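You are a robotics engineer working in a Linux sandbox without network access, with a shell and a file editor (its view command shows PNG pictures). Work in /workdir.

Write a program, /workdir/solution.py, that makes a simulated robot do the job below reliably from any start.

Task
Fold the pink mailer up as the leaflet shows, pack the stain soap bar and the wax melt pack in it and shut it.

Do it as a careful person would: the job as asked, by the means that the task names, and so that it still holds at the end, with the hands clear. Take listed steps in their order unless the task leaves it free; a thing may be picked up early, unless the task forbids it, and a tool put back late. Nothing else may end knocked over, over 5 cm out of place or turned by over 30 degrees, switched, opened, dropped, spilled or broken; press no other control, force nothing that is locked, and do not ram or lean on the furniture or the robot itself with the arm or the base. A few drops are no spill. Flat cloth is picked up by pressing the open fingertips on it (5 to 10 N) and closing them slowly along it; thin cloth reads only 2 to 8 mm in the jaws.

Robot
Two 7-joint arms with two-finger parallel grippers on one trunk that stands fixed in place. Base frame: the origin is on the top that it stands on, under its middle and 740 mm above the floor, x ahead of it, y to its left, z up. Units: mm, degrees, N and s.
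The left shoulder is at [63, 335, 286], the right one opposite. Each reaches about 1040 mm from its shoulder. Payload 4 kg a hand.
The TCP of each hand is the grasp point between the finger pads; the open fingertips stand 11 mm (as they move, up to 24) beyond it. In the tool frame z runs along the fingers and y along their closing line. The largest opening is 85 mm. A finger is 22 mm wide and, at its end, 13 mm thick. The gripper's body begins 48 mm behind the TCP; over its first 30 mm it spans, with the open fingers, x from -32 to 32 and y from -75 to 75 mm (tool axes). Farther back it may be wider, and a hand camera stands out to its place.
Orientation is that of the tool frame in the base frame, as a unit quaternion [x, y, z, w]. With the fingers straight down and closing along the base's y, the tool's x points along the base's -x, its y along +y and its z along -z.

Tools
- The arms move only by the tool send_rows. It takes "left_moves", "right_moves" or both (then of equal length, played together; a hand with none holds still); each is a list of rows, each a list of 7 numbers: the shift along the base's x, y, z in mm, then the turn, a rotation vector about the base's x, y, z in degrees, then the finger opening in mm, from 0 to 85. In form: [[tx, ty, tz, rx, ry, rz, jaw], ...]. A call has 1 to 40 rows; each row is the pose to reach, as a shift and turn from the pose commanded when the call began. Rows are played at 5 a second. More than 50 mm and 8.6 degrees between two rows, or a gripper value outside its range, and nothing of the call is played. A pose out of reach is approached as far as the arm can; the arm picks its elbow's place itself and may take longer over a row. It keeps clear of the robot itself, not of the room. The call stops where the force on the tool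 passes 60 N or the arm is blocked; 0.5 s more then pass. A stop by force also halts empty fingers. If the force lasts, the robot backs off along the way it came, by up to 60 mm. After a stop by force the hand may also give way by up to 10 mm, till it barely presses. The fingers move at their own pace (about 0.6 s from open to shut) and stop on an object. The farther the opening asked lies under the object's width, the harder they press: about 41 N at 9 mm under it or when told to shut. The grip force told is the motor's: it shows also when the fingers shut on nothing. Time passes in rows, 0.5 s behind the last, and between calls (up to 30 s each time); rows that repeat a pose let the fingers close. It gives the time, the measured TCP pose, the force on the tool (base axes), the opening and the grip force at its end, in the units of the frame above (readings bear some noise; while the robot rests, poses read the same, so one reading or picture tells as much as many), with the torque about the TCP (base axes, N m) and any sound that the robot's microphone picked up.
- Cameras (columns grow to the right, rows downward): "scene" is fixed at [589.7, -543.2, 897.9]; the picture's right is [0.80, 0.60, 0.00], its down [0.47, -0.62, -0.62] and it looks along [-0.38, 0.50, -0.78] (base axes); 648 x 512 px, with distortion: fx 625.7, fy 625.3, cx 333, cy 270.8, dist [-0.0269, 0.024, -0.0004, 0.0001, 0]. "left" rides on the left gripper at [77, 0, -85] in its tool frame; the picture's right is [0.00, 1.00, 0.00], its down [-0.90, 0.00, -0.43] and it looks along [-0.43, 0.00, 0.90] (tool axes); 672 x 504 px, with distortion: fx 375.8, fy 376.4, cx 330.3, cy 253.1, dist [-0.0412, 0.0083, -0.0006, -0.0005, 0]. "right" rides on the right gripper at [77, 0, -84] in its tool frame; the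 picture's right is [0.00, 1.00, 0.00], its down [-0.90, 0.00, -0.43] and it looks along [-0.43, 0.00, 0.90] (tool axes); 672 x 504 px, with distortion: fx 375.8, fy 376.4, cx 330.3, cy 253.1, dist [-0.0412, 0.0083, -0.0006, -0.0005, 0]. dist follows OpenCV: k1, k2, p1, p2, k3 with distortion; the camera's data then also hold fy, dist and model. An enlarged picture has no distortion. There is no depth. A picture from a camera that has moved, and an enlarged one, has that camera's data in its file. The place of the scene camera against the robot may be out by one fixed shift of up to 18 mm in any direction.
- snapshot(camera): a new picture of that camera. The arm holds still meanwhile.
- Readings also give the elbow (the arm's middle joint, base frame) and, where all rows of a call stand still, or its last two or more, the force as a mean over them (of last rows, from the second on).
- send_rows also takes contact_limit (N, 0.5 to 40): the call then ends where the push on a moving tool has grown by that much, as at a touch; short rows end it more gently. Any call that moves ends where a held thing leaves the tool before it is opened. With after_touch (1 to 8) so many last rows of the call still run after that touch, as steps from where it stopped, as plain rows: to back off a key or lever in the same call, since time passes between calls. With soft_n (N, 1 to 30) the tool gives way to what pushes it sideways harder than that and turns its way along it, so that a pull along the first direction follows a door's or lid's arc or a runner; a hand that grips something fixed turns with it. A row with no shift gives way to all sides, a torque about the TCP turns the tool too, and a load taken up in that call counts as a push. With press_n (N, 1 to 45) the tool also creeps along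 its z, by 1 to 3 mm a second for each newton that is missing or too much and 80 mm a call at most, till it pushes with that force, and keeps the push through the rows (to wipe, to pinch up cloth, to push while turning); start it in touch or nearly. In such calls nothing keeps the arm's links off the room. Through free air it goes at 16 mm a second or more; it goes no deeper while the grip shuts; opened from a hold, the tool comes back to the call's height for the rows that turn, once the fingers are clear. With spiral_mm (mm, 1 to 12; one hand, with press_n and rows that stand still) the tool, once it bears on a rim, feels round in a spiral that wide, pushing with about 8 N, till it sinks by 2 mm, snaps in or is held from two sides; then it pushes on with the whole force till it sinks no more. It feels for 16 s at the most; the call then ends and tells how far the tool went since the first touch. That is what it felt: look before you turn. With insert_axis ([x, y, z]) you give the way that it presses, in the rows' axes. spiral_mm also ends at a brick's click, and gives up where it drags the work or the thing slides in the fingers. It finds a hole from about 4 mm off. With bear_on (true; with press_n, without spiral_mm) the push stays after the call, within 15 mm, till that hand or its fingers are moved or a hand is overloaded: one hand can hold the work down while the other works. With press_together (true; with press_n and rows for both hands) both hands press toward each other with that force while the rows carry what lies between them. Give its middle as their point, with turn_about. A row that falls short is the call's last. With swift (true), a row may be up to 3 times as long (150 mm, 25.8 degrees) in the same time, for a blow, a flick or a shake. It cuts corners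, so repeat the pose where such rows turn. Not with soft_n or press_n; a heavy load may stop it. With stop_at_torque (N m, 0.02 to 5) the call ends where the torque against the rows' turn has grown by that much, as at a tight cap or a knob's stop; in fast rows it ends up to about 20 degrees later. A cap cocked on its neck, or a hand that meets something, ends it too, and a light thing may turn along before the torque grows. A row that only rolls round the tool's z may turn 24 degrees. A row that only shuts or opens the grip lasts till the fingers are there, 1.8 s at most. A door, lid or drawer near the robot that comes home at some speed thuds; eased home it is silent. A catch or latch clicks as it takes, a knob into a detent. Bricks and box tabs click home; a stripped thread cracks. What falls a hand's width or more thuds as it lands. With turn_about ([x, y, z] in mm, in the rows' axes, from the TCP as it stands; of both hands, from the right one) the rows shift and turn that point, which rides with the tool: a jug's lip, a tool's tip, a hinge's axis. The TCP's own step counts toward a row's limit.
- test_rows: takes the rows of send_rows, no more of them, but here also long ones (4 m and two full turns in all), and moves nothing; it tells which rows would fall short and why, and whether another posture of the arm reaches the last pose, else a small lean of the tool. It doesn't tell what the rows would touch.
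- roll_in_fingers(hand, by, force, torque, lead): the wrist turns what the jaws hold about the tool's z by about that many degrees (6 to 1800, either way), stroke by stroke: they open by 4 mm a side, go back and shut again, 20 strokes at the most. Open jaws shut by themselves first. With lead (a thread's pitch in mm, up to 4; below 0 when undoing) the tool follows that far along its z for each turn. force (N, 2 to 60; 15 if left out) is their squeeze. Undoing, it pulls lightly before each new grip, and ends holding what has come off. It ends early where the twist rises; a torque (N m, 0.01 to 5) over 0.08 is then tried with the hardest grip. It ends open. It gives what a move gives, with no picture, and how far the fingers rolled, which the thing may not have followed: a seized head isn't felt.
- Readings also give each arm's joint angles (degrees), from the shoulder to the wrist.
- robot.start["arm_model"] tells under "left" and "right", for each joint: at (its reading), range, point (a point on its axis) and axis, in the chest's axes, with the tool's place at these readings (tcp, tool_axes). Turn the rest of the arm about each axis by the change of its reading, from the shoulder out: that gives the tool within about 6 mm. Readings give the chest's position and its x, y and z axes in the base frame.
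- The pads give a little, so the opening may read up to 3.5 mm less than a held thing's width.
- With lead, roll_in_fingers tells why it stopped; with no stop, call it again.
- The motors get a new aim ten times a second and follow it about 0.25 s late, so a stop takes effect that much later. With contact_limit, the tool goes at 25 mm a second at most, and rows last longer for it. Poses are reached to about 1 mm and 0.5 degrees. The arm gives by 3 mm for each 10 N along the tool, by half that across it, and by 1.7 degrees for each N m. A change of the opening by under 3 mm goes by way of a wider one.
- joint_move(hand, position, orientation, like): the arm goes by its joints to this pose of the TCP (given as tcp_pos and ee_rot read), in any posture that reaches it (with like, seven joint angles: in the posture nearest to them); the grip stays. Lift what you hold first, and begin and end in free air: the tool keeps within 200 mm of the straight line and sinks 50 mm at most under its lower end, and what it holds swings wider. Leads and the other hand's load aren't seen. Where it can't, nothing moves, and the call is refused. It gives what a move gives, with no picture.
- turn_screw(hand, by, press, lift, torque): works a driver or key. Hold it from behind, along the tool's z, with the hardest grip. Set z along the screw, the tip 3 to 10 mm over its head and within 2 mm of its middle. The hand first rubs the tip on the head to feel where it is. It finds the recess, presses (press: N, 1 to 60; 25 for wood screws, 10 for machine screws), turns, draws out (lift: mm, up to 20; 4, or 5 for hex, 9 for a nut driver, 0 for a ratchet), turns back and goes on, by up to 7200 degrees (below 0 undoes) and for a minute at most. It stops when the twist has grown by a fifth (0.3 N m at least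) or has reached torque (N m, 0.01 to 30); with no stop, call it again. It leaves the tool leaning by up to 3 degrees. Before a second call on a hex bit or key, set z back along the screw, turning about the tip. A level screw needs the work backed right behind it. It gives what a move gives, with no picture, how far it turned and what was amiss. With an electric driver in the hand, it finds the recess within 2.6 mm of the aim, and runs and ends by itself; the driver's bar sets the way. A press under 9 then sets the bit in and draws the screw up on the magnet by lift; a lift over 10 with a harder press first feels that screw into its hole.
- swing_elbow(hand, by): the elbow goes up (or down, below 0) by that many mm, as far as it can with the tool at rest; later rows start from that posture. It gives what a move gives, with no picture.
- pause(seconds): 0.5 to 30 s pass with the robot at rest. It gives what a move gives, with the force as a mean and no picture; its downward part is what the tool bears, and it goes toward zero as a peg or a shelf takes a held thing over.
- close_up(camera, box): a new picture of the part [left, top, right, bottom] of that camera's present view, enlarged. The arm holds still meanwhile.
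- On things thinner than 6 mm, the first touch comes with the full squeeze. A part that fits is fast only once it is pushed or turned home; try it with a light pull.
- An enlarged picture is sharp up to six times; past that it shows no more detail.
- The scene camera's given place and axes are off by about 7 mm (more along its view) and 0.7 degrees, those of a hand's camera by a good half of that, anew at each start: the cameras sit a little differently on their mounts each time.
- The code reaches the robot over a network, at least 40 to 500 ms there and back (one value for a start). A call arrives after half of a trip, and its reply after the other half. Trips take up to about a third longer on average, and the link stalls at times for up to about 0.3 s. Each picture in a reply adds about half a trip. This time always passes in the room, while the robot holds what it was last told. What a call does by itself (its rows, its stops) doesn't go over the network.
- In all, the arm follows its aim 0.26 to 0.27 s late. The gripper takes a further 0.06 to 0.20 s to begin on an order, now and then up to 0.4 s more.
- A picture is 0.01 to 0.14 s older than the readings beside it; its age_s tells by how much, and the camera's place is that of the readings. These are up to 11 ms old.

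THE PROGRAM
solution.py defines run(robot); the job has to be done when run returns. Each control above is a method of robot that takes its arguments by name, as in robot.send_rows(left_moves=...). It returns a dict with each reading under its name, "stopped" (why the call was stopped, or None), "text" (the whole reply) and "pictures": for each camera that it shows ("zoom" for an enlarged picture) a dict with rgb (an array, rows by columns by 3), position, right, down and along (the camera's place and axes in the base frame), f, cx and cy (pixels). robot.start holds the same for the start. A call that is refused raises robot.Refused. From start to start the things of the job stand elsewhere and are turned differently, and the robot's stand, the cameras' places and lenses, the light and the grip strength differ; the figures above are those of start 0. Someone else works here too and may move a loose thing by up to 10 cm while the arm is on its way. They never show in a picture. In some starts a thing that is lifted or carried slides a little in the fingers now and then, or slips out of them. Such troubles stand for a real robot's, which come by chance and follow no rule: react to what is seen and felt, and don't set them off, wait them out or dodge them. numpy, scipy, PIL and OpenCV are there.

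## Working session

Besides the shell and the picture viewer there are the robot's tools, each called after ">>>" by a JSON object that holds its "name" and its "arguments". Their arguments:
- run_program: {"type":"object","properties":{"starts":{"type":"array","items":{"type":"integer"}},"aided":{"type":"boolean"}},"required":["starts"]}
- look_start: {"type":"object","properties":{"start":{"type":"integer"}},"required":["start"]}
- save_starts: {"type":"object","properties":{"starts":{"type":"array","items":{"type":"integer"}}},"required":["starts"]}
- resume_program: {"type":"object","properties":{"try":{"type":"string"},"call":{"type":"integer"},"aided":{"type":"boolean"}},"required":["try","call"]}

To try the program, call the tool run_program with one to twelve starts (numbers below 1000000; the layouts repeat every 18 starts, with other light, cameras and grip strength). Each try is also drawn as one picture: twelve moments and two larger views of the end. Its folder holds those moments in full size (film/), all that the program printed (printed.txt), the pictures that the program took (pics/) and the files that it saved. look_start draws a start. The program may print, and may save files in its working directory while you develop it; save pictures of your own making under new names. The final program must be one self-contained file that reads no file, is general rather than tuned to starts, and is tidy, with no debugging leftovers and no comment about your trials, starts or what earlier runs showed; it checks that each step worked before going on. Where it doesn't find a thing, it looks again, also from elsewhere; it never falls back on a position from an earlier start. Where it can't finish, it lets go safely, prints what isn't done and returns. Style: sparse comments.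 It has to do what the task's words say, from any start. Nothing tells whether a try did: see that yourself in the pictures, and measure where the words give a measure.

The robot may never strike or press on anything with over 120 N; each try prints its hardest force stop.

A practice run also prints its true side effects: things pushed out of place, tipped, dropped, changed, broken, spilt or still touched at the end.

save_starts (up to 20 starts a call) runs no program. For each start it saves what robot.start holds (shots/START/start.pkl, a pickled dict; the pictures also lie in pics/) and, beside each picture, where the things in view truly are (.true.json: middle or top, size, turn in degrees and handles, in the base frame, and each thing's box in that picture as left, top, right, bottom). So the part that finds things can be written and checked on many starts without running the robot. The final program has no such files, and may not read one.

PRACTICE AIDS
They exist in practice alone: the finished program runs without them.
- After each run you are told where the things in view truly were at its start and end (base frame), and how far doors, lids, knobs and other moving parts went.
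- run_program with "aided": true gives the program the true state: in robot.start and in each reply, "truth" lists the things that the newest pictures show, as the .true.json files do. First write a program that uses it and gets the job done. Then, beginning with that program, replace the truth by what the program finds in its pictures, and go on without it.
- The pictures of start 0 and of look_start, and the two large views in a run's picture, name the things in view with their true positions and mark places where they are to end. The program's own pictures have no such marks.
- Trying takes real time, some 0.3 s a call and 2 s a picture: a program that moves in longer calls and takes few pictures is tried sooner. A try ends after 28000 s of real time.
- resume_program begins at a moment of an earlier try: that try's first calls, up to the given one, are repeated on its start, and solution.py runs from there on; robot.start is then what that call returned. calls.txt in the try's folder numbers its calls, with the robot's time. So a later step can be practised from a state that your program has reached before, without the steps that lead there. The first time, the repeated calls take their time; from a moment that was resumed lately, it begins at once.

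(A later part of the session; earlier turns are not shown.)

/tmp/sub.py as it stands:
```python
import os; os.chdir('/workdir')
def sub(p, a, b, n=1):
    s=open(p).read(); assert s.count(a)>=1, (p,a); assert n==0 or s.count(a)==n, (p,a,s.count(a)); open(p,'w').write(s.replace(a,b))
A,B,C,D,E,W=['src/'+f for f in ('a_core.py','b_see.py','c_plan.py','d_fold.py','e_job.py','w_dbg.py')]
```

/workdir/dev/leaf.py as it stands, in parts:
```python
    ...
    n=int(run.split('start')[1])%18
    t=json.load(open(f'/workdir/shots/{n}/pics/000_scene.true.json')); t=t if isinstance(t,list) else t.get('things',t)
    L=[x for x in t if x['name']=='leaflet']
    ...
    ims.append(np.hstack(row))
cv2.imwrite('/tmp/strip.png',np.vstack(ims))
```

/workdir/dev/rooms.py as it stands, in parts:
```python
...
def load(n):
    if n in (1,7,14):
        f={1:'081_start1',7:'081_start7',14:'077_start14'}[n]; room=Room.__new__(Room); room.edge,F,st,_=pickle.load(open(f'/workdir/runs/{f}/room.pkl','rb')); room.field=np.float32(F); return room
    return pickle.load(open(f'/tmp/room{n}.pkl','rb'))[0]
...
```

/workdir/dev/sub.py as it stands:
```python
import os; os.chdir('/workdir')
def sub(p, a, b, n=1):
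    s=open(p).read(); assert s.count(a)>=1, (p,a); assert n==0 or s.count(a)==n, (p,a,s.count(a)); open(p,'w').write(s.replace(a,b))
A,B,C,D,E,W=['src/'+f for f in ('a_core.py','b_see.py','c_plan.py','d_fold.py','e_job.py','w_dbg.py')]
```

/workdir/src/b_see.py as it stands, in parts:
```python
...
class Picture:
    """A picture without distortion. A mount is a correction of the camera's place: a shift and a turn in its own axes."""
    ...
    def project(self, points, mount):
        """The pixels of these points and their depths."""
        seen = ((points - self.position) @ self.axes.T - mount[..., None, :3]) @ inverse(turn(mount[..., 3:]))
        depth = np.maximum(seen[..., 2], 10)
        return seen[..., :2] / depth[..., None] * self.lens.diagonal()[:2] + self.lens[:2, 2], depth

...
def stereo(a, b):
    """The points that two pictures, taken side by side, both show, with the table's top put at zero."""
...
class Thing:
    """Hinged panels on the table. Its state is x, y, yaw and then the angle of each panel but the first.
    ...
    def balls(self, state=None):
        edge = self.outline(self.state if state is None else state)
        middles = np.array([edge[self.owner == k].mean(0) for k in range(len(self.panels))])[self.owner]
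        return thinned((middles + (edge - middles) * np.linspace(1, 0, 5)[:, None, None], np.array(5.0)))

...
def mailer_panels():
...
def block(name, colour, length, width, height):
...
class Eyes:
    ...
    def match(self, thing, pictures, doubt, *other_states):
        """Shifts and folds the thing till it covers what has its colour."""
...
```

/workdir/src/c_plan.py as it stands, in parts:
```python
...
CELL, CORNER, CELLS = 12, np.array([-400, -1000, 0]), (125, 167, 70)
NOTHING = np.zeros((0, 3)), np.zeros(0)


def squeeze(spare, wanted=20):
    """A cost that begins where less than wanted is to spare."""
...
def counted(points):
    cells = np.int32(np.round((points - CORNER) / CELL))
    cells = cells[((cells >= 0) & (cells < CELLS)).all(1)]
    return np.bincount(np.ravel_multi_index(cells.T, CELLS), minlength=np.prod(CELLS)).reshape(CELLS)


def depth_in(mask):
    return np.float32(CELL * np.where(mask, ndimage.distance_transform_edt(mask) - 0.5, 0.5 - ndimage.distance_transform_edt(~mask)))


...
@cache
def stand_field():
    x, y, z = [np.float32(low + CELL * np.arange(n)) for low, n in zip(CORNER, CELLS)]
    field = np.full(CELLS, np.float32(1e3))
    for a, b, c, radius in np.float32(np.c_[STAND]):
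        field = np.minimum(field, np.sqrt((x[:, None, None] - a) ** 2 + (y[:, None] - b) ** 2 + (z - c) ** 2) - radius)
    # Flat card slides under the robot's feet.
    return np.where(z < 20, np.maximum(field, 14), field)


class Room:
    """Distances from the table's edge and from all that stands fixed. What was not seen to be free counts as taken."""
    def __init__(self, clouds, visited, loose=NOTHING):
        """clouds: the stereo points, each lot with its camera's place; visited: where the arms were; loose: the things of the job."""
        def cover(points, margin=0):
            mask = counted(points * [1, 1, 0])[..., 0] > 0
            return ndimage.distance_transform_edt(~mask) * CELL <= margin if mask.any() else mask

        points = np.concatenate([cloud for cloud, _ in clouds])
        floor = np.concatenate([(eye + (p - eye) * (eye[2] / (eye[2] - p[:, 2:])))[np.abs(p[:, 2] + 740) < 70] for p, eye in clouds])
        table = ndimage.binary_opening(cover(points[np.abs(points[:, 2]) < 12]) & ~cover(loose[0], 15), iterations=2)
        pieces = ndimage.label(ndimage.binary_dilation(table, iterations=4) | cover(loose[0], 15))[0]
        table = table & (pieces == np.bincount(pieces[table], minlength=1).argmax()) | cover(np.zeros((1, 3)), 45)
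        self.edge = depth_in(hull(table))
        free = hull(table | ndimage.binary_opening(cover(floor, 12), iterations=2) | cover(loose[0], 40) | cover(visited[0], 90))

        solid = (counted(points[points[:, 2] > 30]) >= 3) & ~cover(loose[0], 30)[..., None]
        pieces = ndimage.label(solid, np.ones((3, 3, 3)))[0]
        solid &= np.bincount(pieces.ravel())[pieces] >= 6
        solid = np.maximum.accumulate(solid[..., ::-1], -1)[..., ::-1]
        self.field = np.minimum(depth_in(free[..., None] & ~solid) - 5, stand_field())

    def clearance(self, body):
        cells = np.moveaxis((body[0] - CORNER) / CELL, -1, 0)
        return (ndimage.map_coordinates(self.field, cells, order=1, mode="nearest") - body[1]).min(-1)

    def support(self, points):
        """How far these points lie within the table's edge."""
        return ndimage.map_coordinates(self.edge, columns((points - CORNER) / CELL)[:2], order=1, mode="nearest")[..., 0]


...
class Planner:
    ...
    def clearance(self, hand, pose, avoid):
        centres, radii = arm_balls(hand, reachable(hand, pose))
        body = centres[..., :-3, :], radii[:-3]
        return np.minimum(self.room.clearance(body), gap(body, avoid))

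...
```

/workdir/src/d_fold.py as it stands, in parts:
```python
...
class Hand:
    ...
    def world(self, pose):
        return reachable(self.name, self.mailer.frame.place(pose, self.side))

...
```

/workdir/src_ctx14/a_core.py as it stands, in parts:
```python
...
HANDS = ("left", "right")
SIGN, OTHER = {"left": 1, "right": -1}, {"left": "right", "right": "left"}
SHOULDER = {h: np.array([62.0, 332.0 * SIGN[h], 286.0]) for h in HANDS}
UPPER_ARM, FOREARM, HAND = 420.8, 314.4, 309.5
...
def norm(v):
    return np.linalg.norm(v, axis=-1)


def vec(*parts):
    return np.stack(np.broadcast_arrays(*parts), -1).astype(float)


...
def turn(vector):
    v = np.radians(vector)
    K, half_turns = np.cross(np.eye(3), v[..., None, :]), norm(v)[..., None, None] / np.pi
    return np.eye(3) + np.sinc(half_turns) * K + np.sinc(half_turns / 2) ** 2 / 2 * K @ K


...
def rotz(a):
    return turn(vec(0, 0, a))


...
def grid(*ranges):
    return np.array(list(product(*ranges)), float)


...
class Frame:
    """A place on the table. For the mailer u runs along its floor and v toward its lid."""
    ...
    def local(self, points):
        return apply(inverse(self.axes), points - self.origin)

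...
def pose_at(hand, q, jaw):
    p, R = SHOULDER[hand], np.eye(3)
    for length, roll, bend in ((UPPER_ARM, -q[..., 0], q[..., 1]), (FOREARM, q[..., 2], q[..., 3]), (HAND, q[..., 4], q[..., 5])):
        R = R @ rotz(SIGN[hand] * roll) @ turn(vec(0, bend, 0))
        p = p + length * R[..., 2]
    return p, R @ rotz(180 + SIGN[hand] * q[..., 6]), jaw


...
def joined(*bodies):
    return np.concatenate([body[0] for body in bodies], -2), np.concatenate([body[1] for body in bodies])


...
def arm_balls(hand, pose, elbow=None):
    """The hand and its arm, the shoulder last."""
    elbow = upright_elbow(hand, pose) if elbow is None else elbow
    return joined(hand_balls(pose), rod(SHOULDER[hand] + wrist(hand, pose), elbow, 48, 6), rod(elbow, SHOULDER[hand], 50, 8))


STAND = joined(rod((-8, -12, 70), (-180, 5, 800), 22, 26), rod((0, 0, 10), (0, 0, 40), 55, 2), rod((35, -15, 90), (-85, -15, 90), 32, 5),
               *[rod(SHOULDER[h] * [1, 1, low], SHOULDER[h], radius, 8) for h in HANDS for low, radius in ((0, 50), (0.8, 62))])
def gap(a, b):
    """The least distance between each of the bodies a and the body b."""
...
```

```bash
cd /workdir; cat src/b_see.py | sed -n 1,95p; ls runs/088_start6/pics | grep png | head -48 | sed 's/.png//' | tr '\n' ' '; head -20 runs/088_start6/calls.txt | tr '\n' ';'; head -8 runs/088_start6/log.txt | cut -c1-150
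```

```text
# ---------------------------------------------------------------- seeing

CAMERAS = (*HANDS, "scene")
MOUNT_ERROR = np.array([[4] * 3 + [0.4] * 3] * 2 + [[11] * 3 + [0.7] * 3])
# A colour's weights on red, green and blue, and the least that they give for it at a brightness of one.
COLOURS = {"pink": ((1, -2, 1), 0.058), "green": ((-1.3, 2, -0.7), 0.04), "purple": ((0, -2, 2), 0.095)}


class Picture:
    """A picture without distortion. A mount is a correction of the camera's place: a shift and a turn in its own axes."""

    def __init__(self, camera, shot, robot_body):
        self.camera, self.position = camera, np.array(shot["position"], float)
        self.axes = np.array([shot["right"], shot["down"], shot["along"]], float)
        self.lens = np.array([[shot["f"], 0, shot["cx"]], [0, shot.get("fy", shot["f"]), shot["cy"]], [0, 0, 1]])
        self.rgb = cv2.undistort(np.ascontiguousarray(shot["rgb"]), self.lens, np.array(shot.get("dist", np.zeros(5)), float))
        self.size, self.fields, self.robot_body = self.rgb.shape[1::-1], {}, robot_body
        column, row = np.meshgrid(*[np.arange(1.5, n, 4) for n in self.size])
        rays = vec(column, row, 1) @ np.linalg.inv(self.lens).T @ self.axes
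        centres, radii = robot_body[0] - self.position, robot_body[1] + 15 * (robot_body[0][:, 2] > 300) * (camera == "scene")
        outside = norm(centres) > radii + 20
        hit = rays @ centres[outside].T > norm(rays)[..., None] * np.sqrt(norm(centres[outside]) ** 2 - radii[outside] ** 2)
        self.robot = cv2.resize(np.uint8(hit.any(-1)), self.size) > 0

    def project(self, points, mount):
        """The pixels of these points and their depths."""
        seen = ((points - self.position) @ self.axes.T - mount[..., None, :3]) @ inverse(turn(mount[..., 3:]))
        depth = np.maximum(seen[..., 2], 10)
        return seen[..., :2] / depth[..., None] * self.lens.diagonal()[:2] + self.lens[:2, 2], depth

    def field(self, colour):
        """Above zero where the picture has this colour, below where it has not, and NaN where that is hidden."""
        if colour not in self.fields:
            rgb = cv2.GaussianBlur(np.float32(self.rgb), (0, 0), 0.9)
            brightness, excess = rgb.sum(-1) + 30, {}
            for name, (weights, least) in COLOURS.items():
                tint = rgb @ np.float32(weights)
                background = 0 if name == "pink" else np.percentile((tint / brightness)[::8, ::8], 75)
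                excess[name] = tint - max(least, background + 0.045) * brightness
            tint = rgb @ np.float32(COLOURS[colour][0])
            field, hidden = np.minimum(excess[colour], tint - 0.45 * cv2.dilate(tint, np.ones((5, 5)))), self.robot
            if colour == "pink":
                goods = cv2.morphologyEx(np.uint8((excess["green"] > 8) | (excess["purple"] > 0)), cv2.MORPH_OPEN, np.ones((3, 3)))
                hidden = hidden | (cv2.dilate(goods, np.ones((9, 9))) > 0)
            else:
                field = np.where(ndimage.binary_fill_holes(field > 0), np.abs(field), field)
                hidden = hidden & (field <= 0)
            self.fields[colour] = np.float32(np.where(hidden, np.nan, field))
        return self.fields[colour]


def stereo(a, b):
    """The points that two pictures, taken side by side, both show, with the table's top put at zero."""
    shift = b.position - a.position
    across = shift / norm(shift)
    down = np.cross(a.axes[2], across)
    axes = np.array([across, down / norm(down), np.cross(across, down) / norm(down)])
    lens, size = np.array([[376, 0, 464], [0, 376, 252], [0, 0, 1.0]]), (800, 504)
    greys, usable = [], []
    for picture in (a, b):
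        warp = lens @ axes @ np.linalg.inv(picture.lens @ picture.axes)
        greys.append(cv2.warpPerspective(cv2.GaussianBlur(cv2.cvtColor(picture.rgb, cv2.COLOR_RGB2GRAY), (0, 0), 0.8), warp, size))
        usable.append(cv2.erode(cv2.warpPerspective(np.uint8(~picture.robot), warp, size), np.ones((11, 11))) > 0)
    matcher = cv2.StereoSGBM_create(0, 128, 7, 400, 3200, 1, 15, 20, 150, 1)
    disparity = matcher.compute(*greys) / 16
    grain = cv2.blur(np.abs(cv2.Sobel(greys[0], cv2.CV_32F, 1, 0)), (7, 7))
    row, column = 2 * np.array(np.nonzero(((disparity > 5) & usable[0] & (grain > 6))[::2, ::2]))
    d = disparity[row, column]
    points = vec(column, row, 1) @ np.linalg.inv(lens).T @ axes * (376 * norm(shift) / d)[:, None]
    points = (points + a.position)[usable[1][row, np.maximum(column - d, 0).astype(int)]]
    points[:, 2] -= np.median(np.r_[np.zeros(300), points[np.abs(points[:, 2]) < 25, 2]])
    high = points[:, 2] > 25
    return np.r_[points[~high], points[high][gap((points[high, None], np.zeros(1)), a.robot_body) > 25]]


def sample(image, pixels):
    return cv2.remap(image, np.float32(pixels), None, cv2.INTER_LINEAR, borderValue=np.nan)


class Thing:
    """Hinged panels on the table. Its state is x, y, yaw and then the angle of each panel but the first.

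    A panel is (name, parent, a point of its hinge, the hinge's axis, its outline when all lie flat).
    """

    def __init__(self, name, colour, panels, thickness):
        self.name, self.colour, self.panels, self.thickness = name, colour, panels, thickness
        self.index = {panel[0]: k + 2 for k, panel in enumerate(panels)}
        self.state = np.zeros(len(panels) + 2)
        points, outward, owner = [], [], []
        for k, panel in enumerate(panels):
            corners = vec(*np.transpose(panel[4]), 0)
            way = np.sign(cv2.contourArea(np.float32(panel[4]), True))
            for a, b in zip(corners, np.roll(corners, -1, 0)):
                shares = np.linspace(0, 1, int(norm(b - a) / 7) + 2)[:-1]
000_left 000_right 000_scene 001_left 003_left 004_right 007_right 008_scene 012_left 014_left 022_right 024_right 025_scene 027_left 030_left 034_right 036_right 037_scene 040_left 042_left 045_left 047_left 050_left 052_left 062_right 064_right 067_right 069_right 072_right 074_right 083_right 097_right 098_scene 105_left 116_left 117_right 118_scene 120_left 121_right 122_scene 133_left 134_right 135_scene 142_left 143_right 144_scene 149_left 150_right 1 1.6 s snapshot;2 3.5 s send_rows;3 4.0 s snapshot;4 4.9 s snapshot;5 6.7 s send_rows;6 7.2 s snapshot;7 8.3 s snapshot;8 12.7 s send_rows;9 13.9 s send_rows;10 14.4 s snapshot;11 16.3 s send_rows;12 16.8 s snapshot;13 18.8 s send_rows;14 21.8 s joint_move;15 26.0 s send_rows;16 28.1 s joint_move;17 30.0 s send_rows;18 30.5 s snapshot;19 32.4 s send_rows;20 33.0 s snapshot;#2 t4 l tip[-164,309,231] e[-0.8,-0.4,0.5] F[0.3,1.4,0.5] w85.2 q[47,34,-12,73,7,74,121] 
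#5 t7 r tip[99,98,291] e[0.8,0.6,-1.2] F[0.2,0.8,0.1] w85.2 q[19,8,43,101,-6,73,-155] 
#8 t13 l tip[-289,500,331] e[3.0,-8.1,-0.4] F[6.0,-11.9,-0.5] w0.0 q[31,15,1,80,0,85,94] 
#9 t14 l tip[-290,501,331] e[2.7,-7.4,-0.7] F[5.0,-11.1,-1.6] w0.0 q[31,15,1,80,1,85,94] 
#11 t16 l tip[-341,497,332] e[0.0,0.8,0.2] F[0.9,-0.3,0.0] w0.0 q[29,8,1,89,0,83,96] 
#13 t19 r tip[98,98,332] e[0.3,0.4,-0.8] F[0.1,0.4,-0.3] w85.2 q[20,6,42,95,-4,81,-157] 
   elbow r t22 [-13, 6, 5, 94, 0, 81, -162] 
#15 t26 r tip[181,260,321] e[-0.0,0.5,0.8] F[0.4,-0.5,-0.2] w0.3 q[-16,30,-19,62,9,90,-60] 
```

```bash
cd /workdir; cat > dev/clouds.py <<'E'
"""Rebuilds the survey's pictures of a run: pictures(run) -> list of (camera, shot, bodies), visited."""
import re,glob,json,pickle,os,sys
exec(open('/workdir/src/a_core.py').read()); exec(open('/workdir/src/b_see.py').read()); exec(open('/workdir/src/c_plan.py').read())
def elbow_of(h,q): return SHOULDER[h]+UPPER_ARM*(rotz(SIGN[h]*-q[0]) @ turn(vec(0,q[1],0)))[:,2]
def pictures(run):
    D=f'/workdir/runs/{run}'; n=int(run.split('start')[1]); S=pickle.load(open(f'/workdir/shots/{n%18}/start.pkl','rb'))
    calls=[l.split() for l in open(D+'/calls.txt')]; snaps=[int(c[0]) for c in calls if c[-1]=='snapshot']; times={int(c[0]):float(c[1]) for c in calls}
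    files=[f for f in sorted(glob.glob(D+'/pics/*.png')) if '/000_' not in f]; ev=[]
    for l in open(D+'/log.txt'):
        if l.startswith('PLAN'): break
        m=re.match(r'#(\d+) t(\d+) ([lr]) .*q\[([^]]*)\]',l); e=re.match(r'\s+elbow ([lr]) t(\d+) \[([^]]*)\]',l)
        if m: ev.append((float(m[2]),m[3],eval(m[4]))); last=int(m[1])
        if e: ev.append((float(e[2]),e[1],eval(e[3])))
    def body(q): return joined(*[arm_balls(h,pose_at(h,q[h],40),elbow_of(h,q[h])) for h in HANDS])
    q0={h:np.array(S[h+'_joint angles'],float) for h in HANDS}; out=[]
    for c,f in zip(snaps,files):
        if c>last+1: break
        q=dict(q0)
        for t,h,a in ev:
            if t<=times[c]+0.2: q['left' if h=='l' else 'right']=np.array(a,float)
        shot=json.load(open(f[:-3]+'json')); shot['rgb']=cv2.imread(f)[...,::-1].copy(); cam=f.split('_')[-1][:-4]
        out.append(Picture(cam,shot,joined(STAND,body(q))))
    return out, body(q0)
def pairs(P):
    k=0
    while k<len(P)-1:
        if P[k].camera==P[k+1].camera!='scene' and 45<norm(P[k].position-P[k+1].position)<55: yield P[k],P[k+1]; k+=2
        else: k+=1
def loose(run):
    st=pickle.load(open(f'/workdir/runs/{run}/room.pkl','rb'))[2]
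    T=[Thing("pink mailer", "pink", mailer_panels(), 3),block("stain soap bar", "green", 85, 50, 19), block("wax melt pack", "purple", 90, 50, 20)]
    return joined(*[t.balls(s) for t,s in zip(T,st)])
E
cat > /tmp/s.py <<'E'
exec(open('/workdir/dev/clouds.py').read())
ims=[]
for run in sys.argv[1:]:
    P,visited=pictures(run); im=np.full((620,440,3),255,np.uint8); C=[]
    for a,b in pairs(P):
        c=stereo(a,b); C.append((c,a.position)); px=a.project(c,np.zeros(6))[0]; px=np.int32(np.clip(px,0,np.array(a.size)-1)); col=cv2.blur(a.rgb,(5,5))[px[:,1],px[:,0]]
        k=np.abs(c[:,2])<12; r,q=np.int32((900-c[k,1])/3),np.int32((c[k,0]+300)/3); ok=(r>=0)&(r<620)&(q>=0)&(q<440); im[r[ok],q[ok]]=col[k][ok][:,::-1]
    room=Room(C,visited,loose(run)); Q,Rr=np.meshgrid(np.arange(440),np.arange(620)); s=room.support(vec(Q*3-300,900-Rr*3,0)[...,None,:])[...,0] if False else room.support(vec(Q*3-300,900-Rr*3,0))
    im[np.abs(s)<2]=(0,0,255); cv2.putText(im,run+f' {len(C)}',(2,12),0,0.45,(0,0,0)); ims.append(im)
cv2.imwrite('/tmp/strip.png',np.hstack(ims))
E
python3 /tmp/s.py 088_start6 088_start25 088_start21
```

```text
(no output)
```

View /tmp/strip.png

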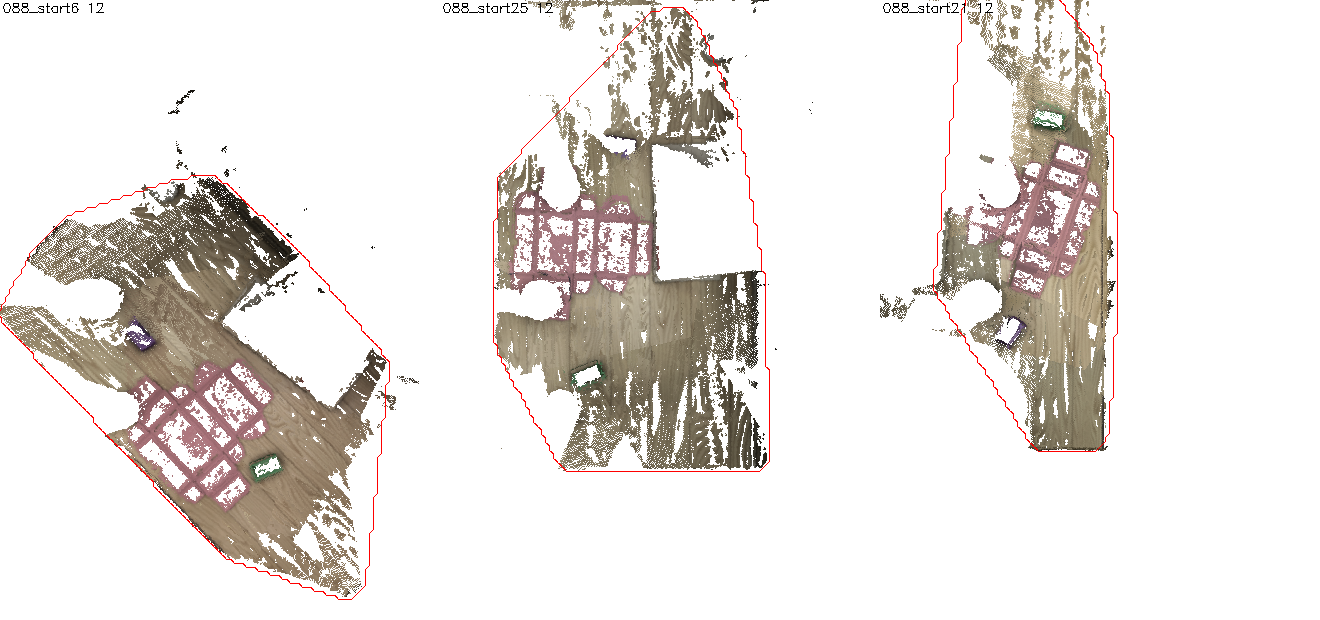

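```bash
cd /workdir; cp -r src src_ctx15; cat > /tmp/ed.py <<'E'
exec(open('/workdir/dev/sub.py').read())
sub(B,'''    points = vec(column, row, 1) @ np.linalg.inv(lens).T @ axes * (376 * norm(shift) / d)[:, None]
    points = (points + a.position)[usable[1][row, np.maximum(column - d, 0).astype(int)]]
    points[:, 2] -= np.median(np.r_[np.zeros(300), points[np.abs(points[:, 2]) < 25, 2]])
    high = points[:, 2] > 25
    return np.r_[points[~high], points[high][gap((points[high, None], np.zeros(1)), a.robot_body) > 25]]''',
'''    points = a.position + vec(column, row, 1) @ np.linalg.inv(lens).T @ axes * (376 * norm(shift) / d)[:, None]
    good, grey, level = usable[1][row, np.maximum(column - d, 0).astype(int)], greys[0][row, column], np.abs(points[:, 2]) < 25
    points[:, 2] -= np.median(np.r_[np.zeros(300), points[good & level, 2]])
    # The matching carries the table's top on into dark tiles.
    good &= ~level | (grey > 0.35 * np.percentile(greys[0][usable[0]], 85))
    high = points[:, 2] > 25
    good[high] &= gap((points[high, None], np.zeros(1)), a.robot_body) > 25
    return points[good]''')
sub(C,'''@cache
def stand_field():''','''def leaflet_among(points):
    """Points all over the leaning leaflet, of which only the printed parts are among these."""
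    def fullest(values, width):
        values = np.sort(values)
        counts = np.searchsorted(values, values + width) - np.arange(len(values))
        return counts.max(), values[counts.argmax()] + width / 2

    def seen(way):
        return Frame(0, 0, way).local(points) - np.outer(points[:, 2], (0, LEAFLET_SLOPE, 0))

    if len(points) < 100:
        return NOTHING[0]
    (_, depth), way = max((fullest(seen(way)[:, 1], 22), way) for way in range(360))
    u, v, z = seen(way).T
    on = np.abs(v - depth) < 11
    on &= np.abs(u - fullest(u[on], LEAFLET_WIDTH + CELL)[1]) < LEAFLET_WIDTH / 2 + CELL
    if on.sum() < 100 or z[on].std() < 30:
        return NOTHING[0]
    u, z = grid(np.arange(u[on].max() - LEAFLET_WIDTH, u[on].min() + LEAFLET_WIDTH, 4), range(0, LEAFLET_HEIGHT, 4)).T
    return Frame(0, 0, way).world(vec(u, depth + LEAFLET_SLOPE * z, z))


@cache
def stand_field():''')
sub(C,'''NOTHING = np.zeros((0, 3)), np.zeros(0)
''','''NOTHING = np.zeros((0, 3)), np.zeros(0)
LEAFLET_WIDTH, LEAFLET_HEIGHT, LEAFLET_SLOPE = 420, 268, 0.55
SILL_HEIGHT, SILL_DEPTH = 400, 55
''')
sub(C,'''        solid = np.maximum.accumulate(solid[..., ::-1], -1)[..., ::-1]
        self.field = np.minimum(depth_in(free[..., None] & ~solid) - 5, stand_field())''','''        solid |= counted(leaflet_among(CORNER + CELL * np.argwhere(solid & (self.edge > 20)[..., None]))) > 0
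        solid = np.maximum.accumulate(solid[..., ::-1], -1)[..., ::-1]
        # A sill is too plain to show, so it is allowed for on every wall.
        free = depth_in(free)[..., None] > SILL_DEPTH * (CELL * np.arange(CELLS[2]) > SILL_HEIGHT)
        self.field = np.minimum(depth_in(free & ~solid) - 5, stand_field())''')
E
python3 /tmp/ed.py; cat > /tmp/s.py <<'E'
exec(open('/workdir/dev/clouds.py').read())
ims=[]; os.makedirs('/tmp/rooms',exist_ok=True)
for run in sys.argv[1:]:
    P,visited=pictures(run); C=[(stereo(a,b),a.position) for a,b in pairs(P)]; pickle.dump((C,visited,loose(run)),open(f'/tmp/rooms/{run}.clouds','wb'))
    room=Room(C,visited,loose(run)); pickle.dump((room.edge,np.float16(room.field),None,None),open(f'/tmp/rooms/{run}.pkl','wb'))
    Y,X=np.meshgrid(np.arange(900,-900,-5.),np.arange(950,-400,-5.)); im=np.full(X.shape+(3,),255,np.uint8); im[room.support(vec(X,Y,0))>0]=(140,190,210)
    for z,c in ((500,(200,160,200)),(50,(150,150,255)),(150,(90,90,230)),(250,(30,30,160)),(330,(90,90,90))):
        m=room.clearance((vec(X,Y,z)[...,None,:],np.zeros(1)))<0; im[m]=c
    n=int(run.split('start')[1])%18; t=json.load(open(f'/workdir/shots/{n}/pics/000_scene.true.json')); t=t if isinstance(t,list) else t.get('things',t)
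    px=lambda p:(int((900-p[1])/5),int((950-p[0])/5))
    for L in t:
        if L['name']=='leaflet': cv2.polylines(im,[np.int32([px(p) for p in Frame(*L['centre'][:2],L['yaw']).world(vec([-210,210,210,-210],[-96,-96,96,96],0))])],True,(0,160,0))
    if n==17: cv2.line(im,px((660,900)),px((660,-900)),(255,0,0))
    if n==6: cv2.line(im,*[px(p) for p in Frame(0,0,45.7).world(vec(465,[-900,900],0))],(255,0,0))
    cv2.putText(im,run,(2,12),0,0.45,(0,255,255)); ims.append(im)
while len(ims)%4: ims.append(ims[0]*0)
cv2.imwrite('/tmp/strip.png',np.vstack([np.hstack(ims[i:i+4]) for i in range(0,len(ims),4)]))
E
time python3 /tmp/s.py 088_start6 088_start24 088_start25 088_start43 088_start17 088_start35 088_start19 088_start37 088_start21 087_start29 087_start48 087_start22
```

```text
real	1m25.258s
user	0m58.863s
sys	0m24.880s
```

View /tmp/strip.png

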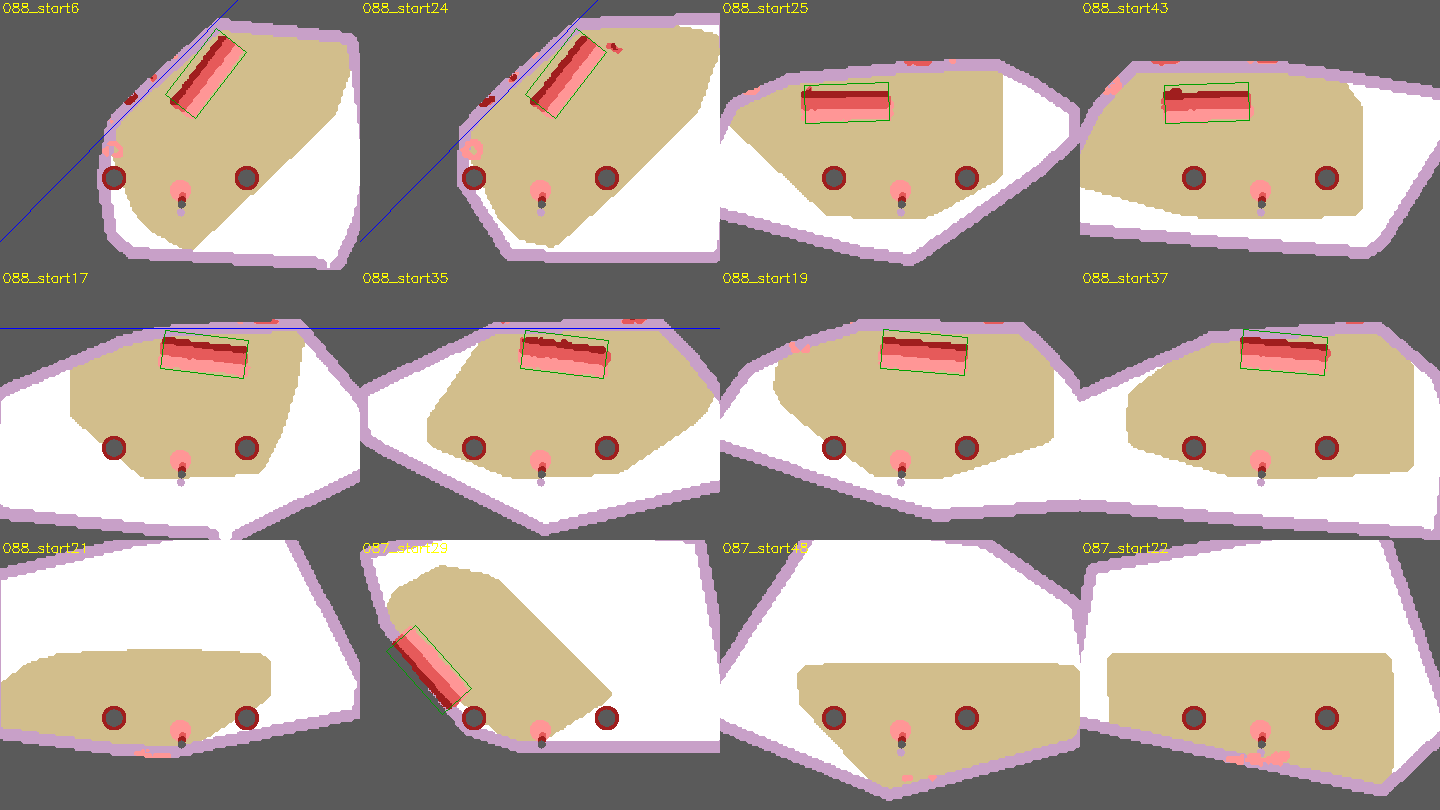

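```bash
cd /workdir; cat dev/fake.py | head -120; cat dry2.sh
```

```text
"""Dry run: a robot that follows its rows exactly, with the looks stubbed. usage: fake.py LAYOUT [room.pkl]"""
import sys, os, pickle, json, glob, copy
n = int(sys.argv[1]); os.makedirs(f'/tmp/fake/{n}', exist_ok=True); os.chdir(f'/tmp/fake/{n}')
__name__ = '__main__'
exec(open('/workdir/solution.py').read())
class Fake:
    class Refused(Exception): pass
    def __init__(s, n):
        s.start = pickle.load(open(f'/workdir/shots/{n}/start.pkl', 'rb')); s.T = {}
        for f in glob.glob(f'/workdir/shots/{n}/pics/*.true.json'):
            d = json.load(open(f)); s.T.update({t['name']: t for t in (d if isinstance(d, list) else d.get('things', d))})
        s.s = dict(s.start); s.n = 0
    def reply(s):
        s.s['stopped'] = None; s.s['text'] = 'heard: click'; return copy.copy(s.s)
    def send_rows(s, **kw):
        s.n += 1; P = {}
        for h in HANDS:
            rows = kw.get(h + '_moves'); p, R, j = J.arms.aim[h]
            if not rows: P[h] = [(p, R, j)] * 40; continue
            assert len(rows) <= 40
            a = np.array([[0] * 7] + rows); assert (np.linalg.norm(np.diff(a[:, :3], axis=0), axis=1) <= 50).all(); assert 0 <= a[:, 6].min() and a[:, 6].max() <= 85
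            P[h] = [(p + r[:3], turn(r[3:6]) @ R, r[6]) for r in a[1:]]
            p, R, j = P[h][-1]
            s.s[h + '_tcp_pos'], s.s[h + '_ee_rot'], s.s[h + '_grip_width'] = p, Rotation.from_matrix(R).as_quat(), max(j, 3)
            s.s[h + '_joint angles'] = posture(h, P[h][-1]); s.s[h + '_elbow'] = upright_elbow(h, P[h][-1])
            Q = stacked(P[h]); d = norm(wrist(h, Q)); q7 = posture(h, Q)[:, 6]; c, r = arm_balls(h, Q); cl = J.planner.room.clearance((c[:, :-3], r[:-3])).min()
            if d.min() < 241 or d.max() > 716 or np.abs(q7).max() > 172 or cl < 0: print(f'  {s.n} {h[0]} d {d.min():.0f}..{d.max():.0f} q7 {np.abs(q7).max():.0f} room {cl:.0f}', who())
        m = min(gap(arm_balls('left', a), arm_balls('right', b)) for a, b in zip(P['left'], P['right']))
        if m < -3: print(' ', s.n, 'gap', round(m), who())
        s.s['clock'] += 0.5 + 0.2 * max(len(kw.get(h + '_moves') or []) for h in HANDS)
        return s.reply()
    def joint_move(s, **k): return s.reply()
    def pause(s, seconds): return s.reply()
def who(): return [f.name for f in traceback.extract_stack() if f.name not in ('go', 'call', 'send_rows', 'who', 'move', 'logged', 'fold', 'steps', 'run', '<module>', 'handle')][-3:]
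class Ten(np.ndarray):
    def __matmul__(s, o): return 10.0
Hand.force = property(lambda s: np.array([0, 0, 10.]).view(Ten)); Hand.carries = lambda s: True
def survey(s):
    global J; J = s
    if len(sys.argv) > 2:
        room = Room.__new__(Room); room.edge, f, states, aim = pickle.load(open(sys.argv[2], 'rb')); room.field = np.minimum(np.float32(f), stand_field())
        for t, st in zip(s.planner.things, states): t.state = st
        for h in HANDS: s.arms.aim[h] = aim[h]; R.s.update({h + '_tcp_pos': aim[h][0], h + '_ee_rot': Rotation.from_matrix(aim[h][1]).as_quat(), h + '_joint angles': posture(h, aim[h]), h + '_elbow': upright_elbow(h, aim[h])}); s.arms.state = R.reply()
    else:
        for t in s.planner.things: t.state[:3] = *R.T[t.name]['centre'][:2], R.T[t.name]['yaw']
        k = {1: 1, 17: 1, 7: 7, 6: 6, 11: 14, 14: 14}.get(n)
        if k: room = pickle.load(open(f'/tmp/room{k}.pkl', 'rb'))[0]
        else:
            tb = grid(range(-100, 336 if n in (8, 12) else 376, 6), range(-700, 700, 6), [0]); fl = grid(range(200, 1500, 12), range(-1500, 1500, 12), [-740])
            room = Room([(tb, UP), (fl, np.array([400, 0, 740.]))], joined(*map(s.arms.body, HANDS)), joined(*[t.balls() for t in s.planner.things]))
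    s.planner.room = room
def look(s, folds=()): s.mailer.state = s.mailer.per_panel(dict(folds), s.mailer.state)
Job.survey, Job.look, Job.picture, Job.find = survey, look, lambda s, c: None, lambda *a, **k: True
_say = Dbg.say
def say(s, *a):
    _say(s, *a)
    if a[0] in ('PLAN cpu', 'LETGO', 'FAILED', 'CRASH'): print(*a)
Dbg.say = say
_park = Job.park
def park(s, g): a = g.state[:3].round(); _park(s, g); print('  park', g.colour, a, g.state[:3].round())
Job.park = park
_pc = Job.plan_carry
_slide = Planner.slide
def slide(s, *a): p, c = _slide(s, *a); SL.append(round(c)); return p, c
def pc(s, *a):
    global SL; SL = []; r = _pc(s, *a)
    if min(SL) > 250: print('  carry', a[1], r[0].name, r[1], SL)
    return r
Planner.slide, Job.plan_carry = slide, pc
R = Fake(n); print('==== layout', n); run(R)
#!/bin/bash
# dry2.sh RUN_startN ... : dry runs in the rooms of real runs
cd /workdir; export OMP_NUM_THREADS=1 OPENBLAS_NUM_THREADS=1
echo "$@" | tr ' ' '\n' | xargs -P2 -I{} sh -c 'r={}; python3 dev/fake.py $(( ${r##*start} % 18 )) /workdir/runs/$r/room.pkl > /tmp/fake_$r.txt 2>&1'
for n in "$@"; do sed -e "s/[]'[]//g" -e 's/travel, travel/travel/' -e 's/\.0,/,/g' /tmp/fake_$n.txt | cut -c1-230 | head -${N:-12}; done
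```

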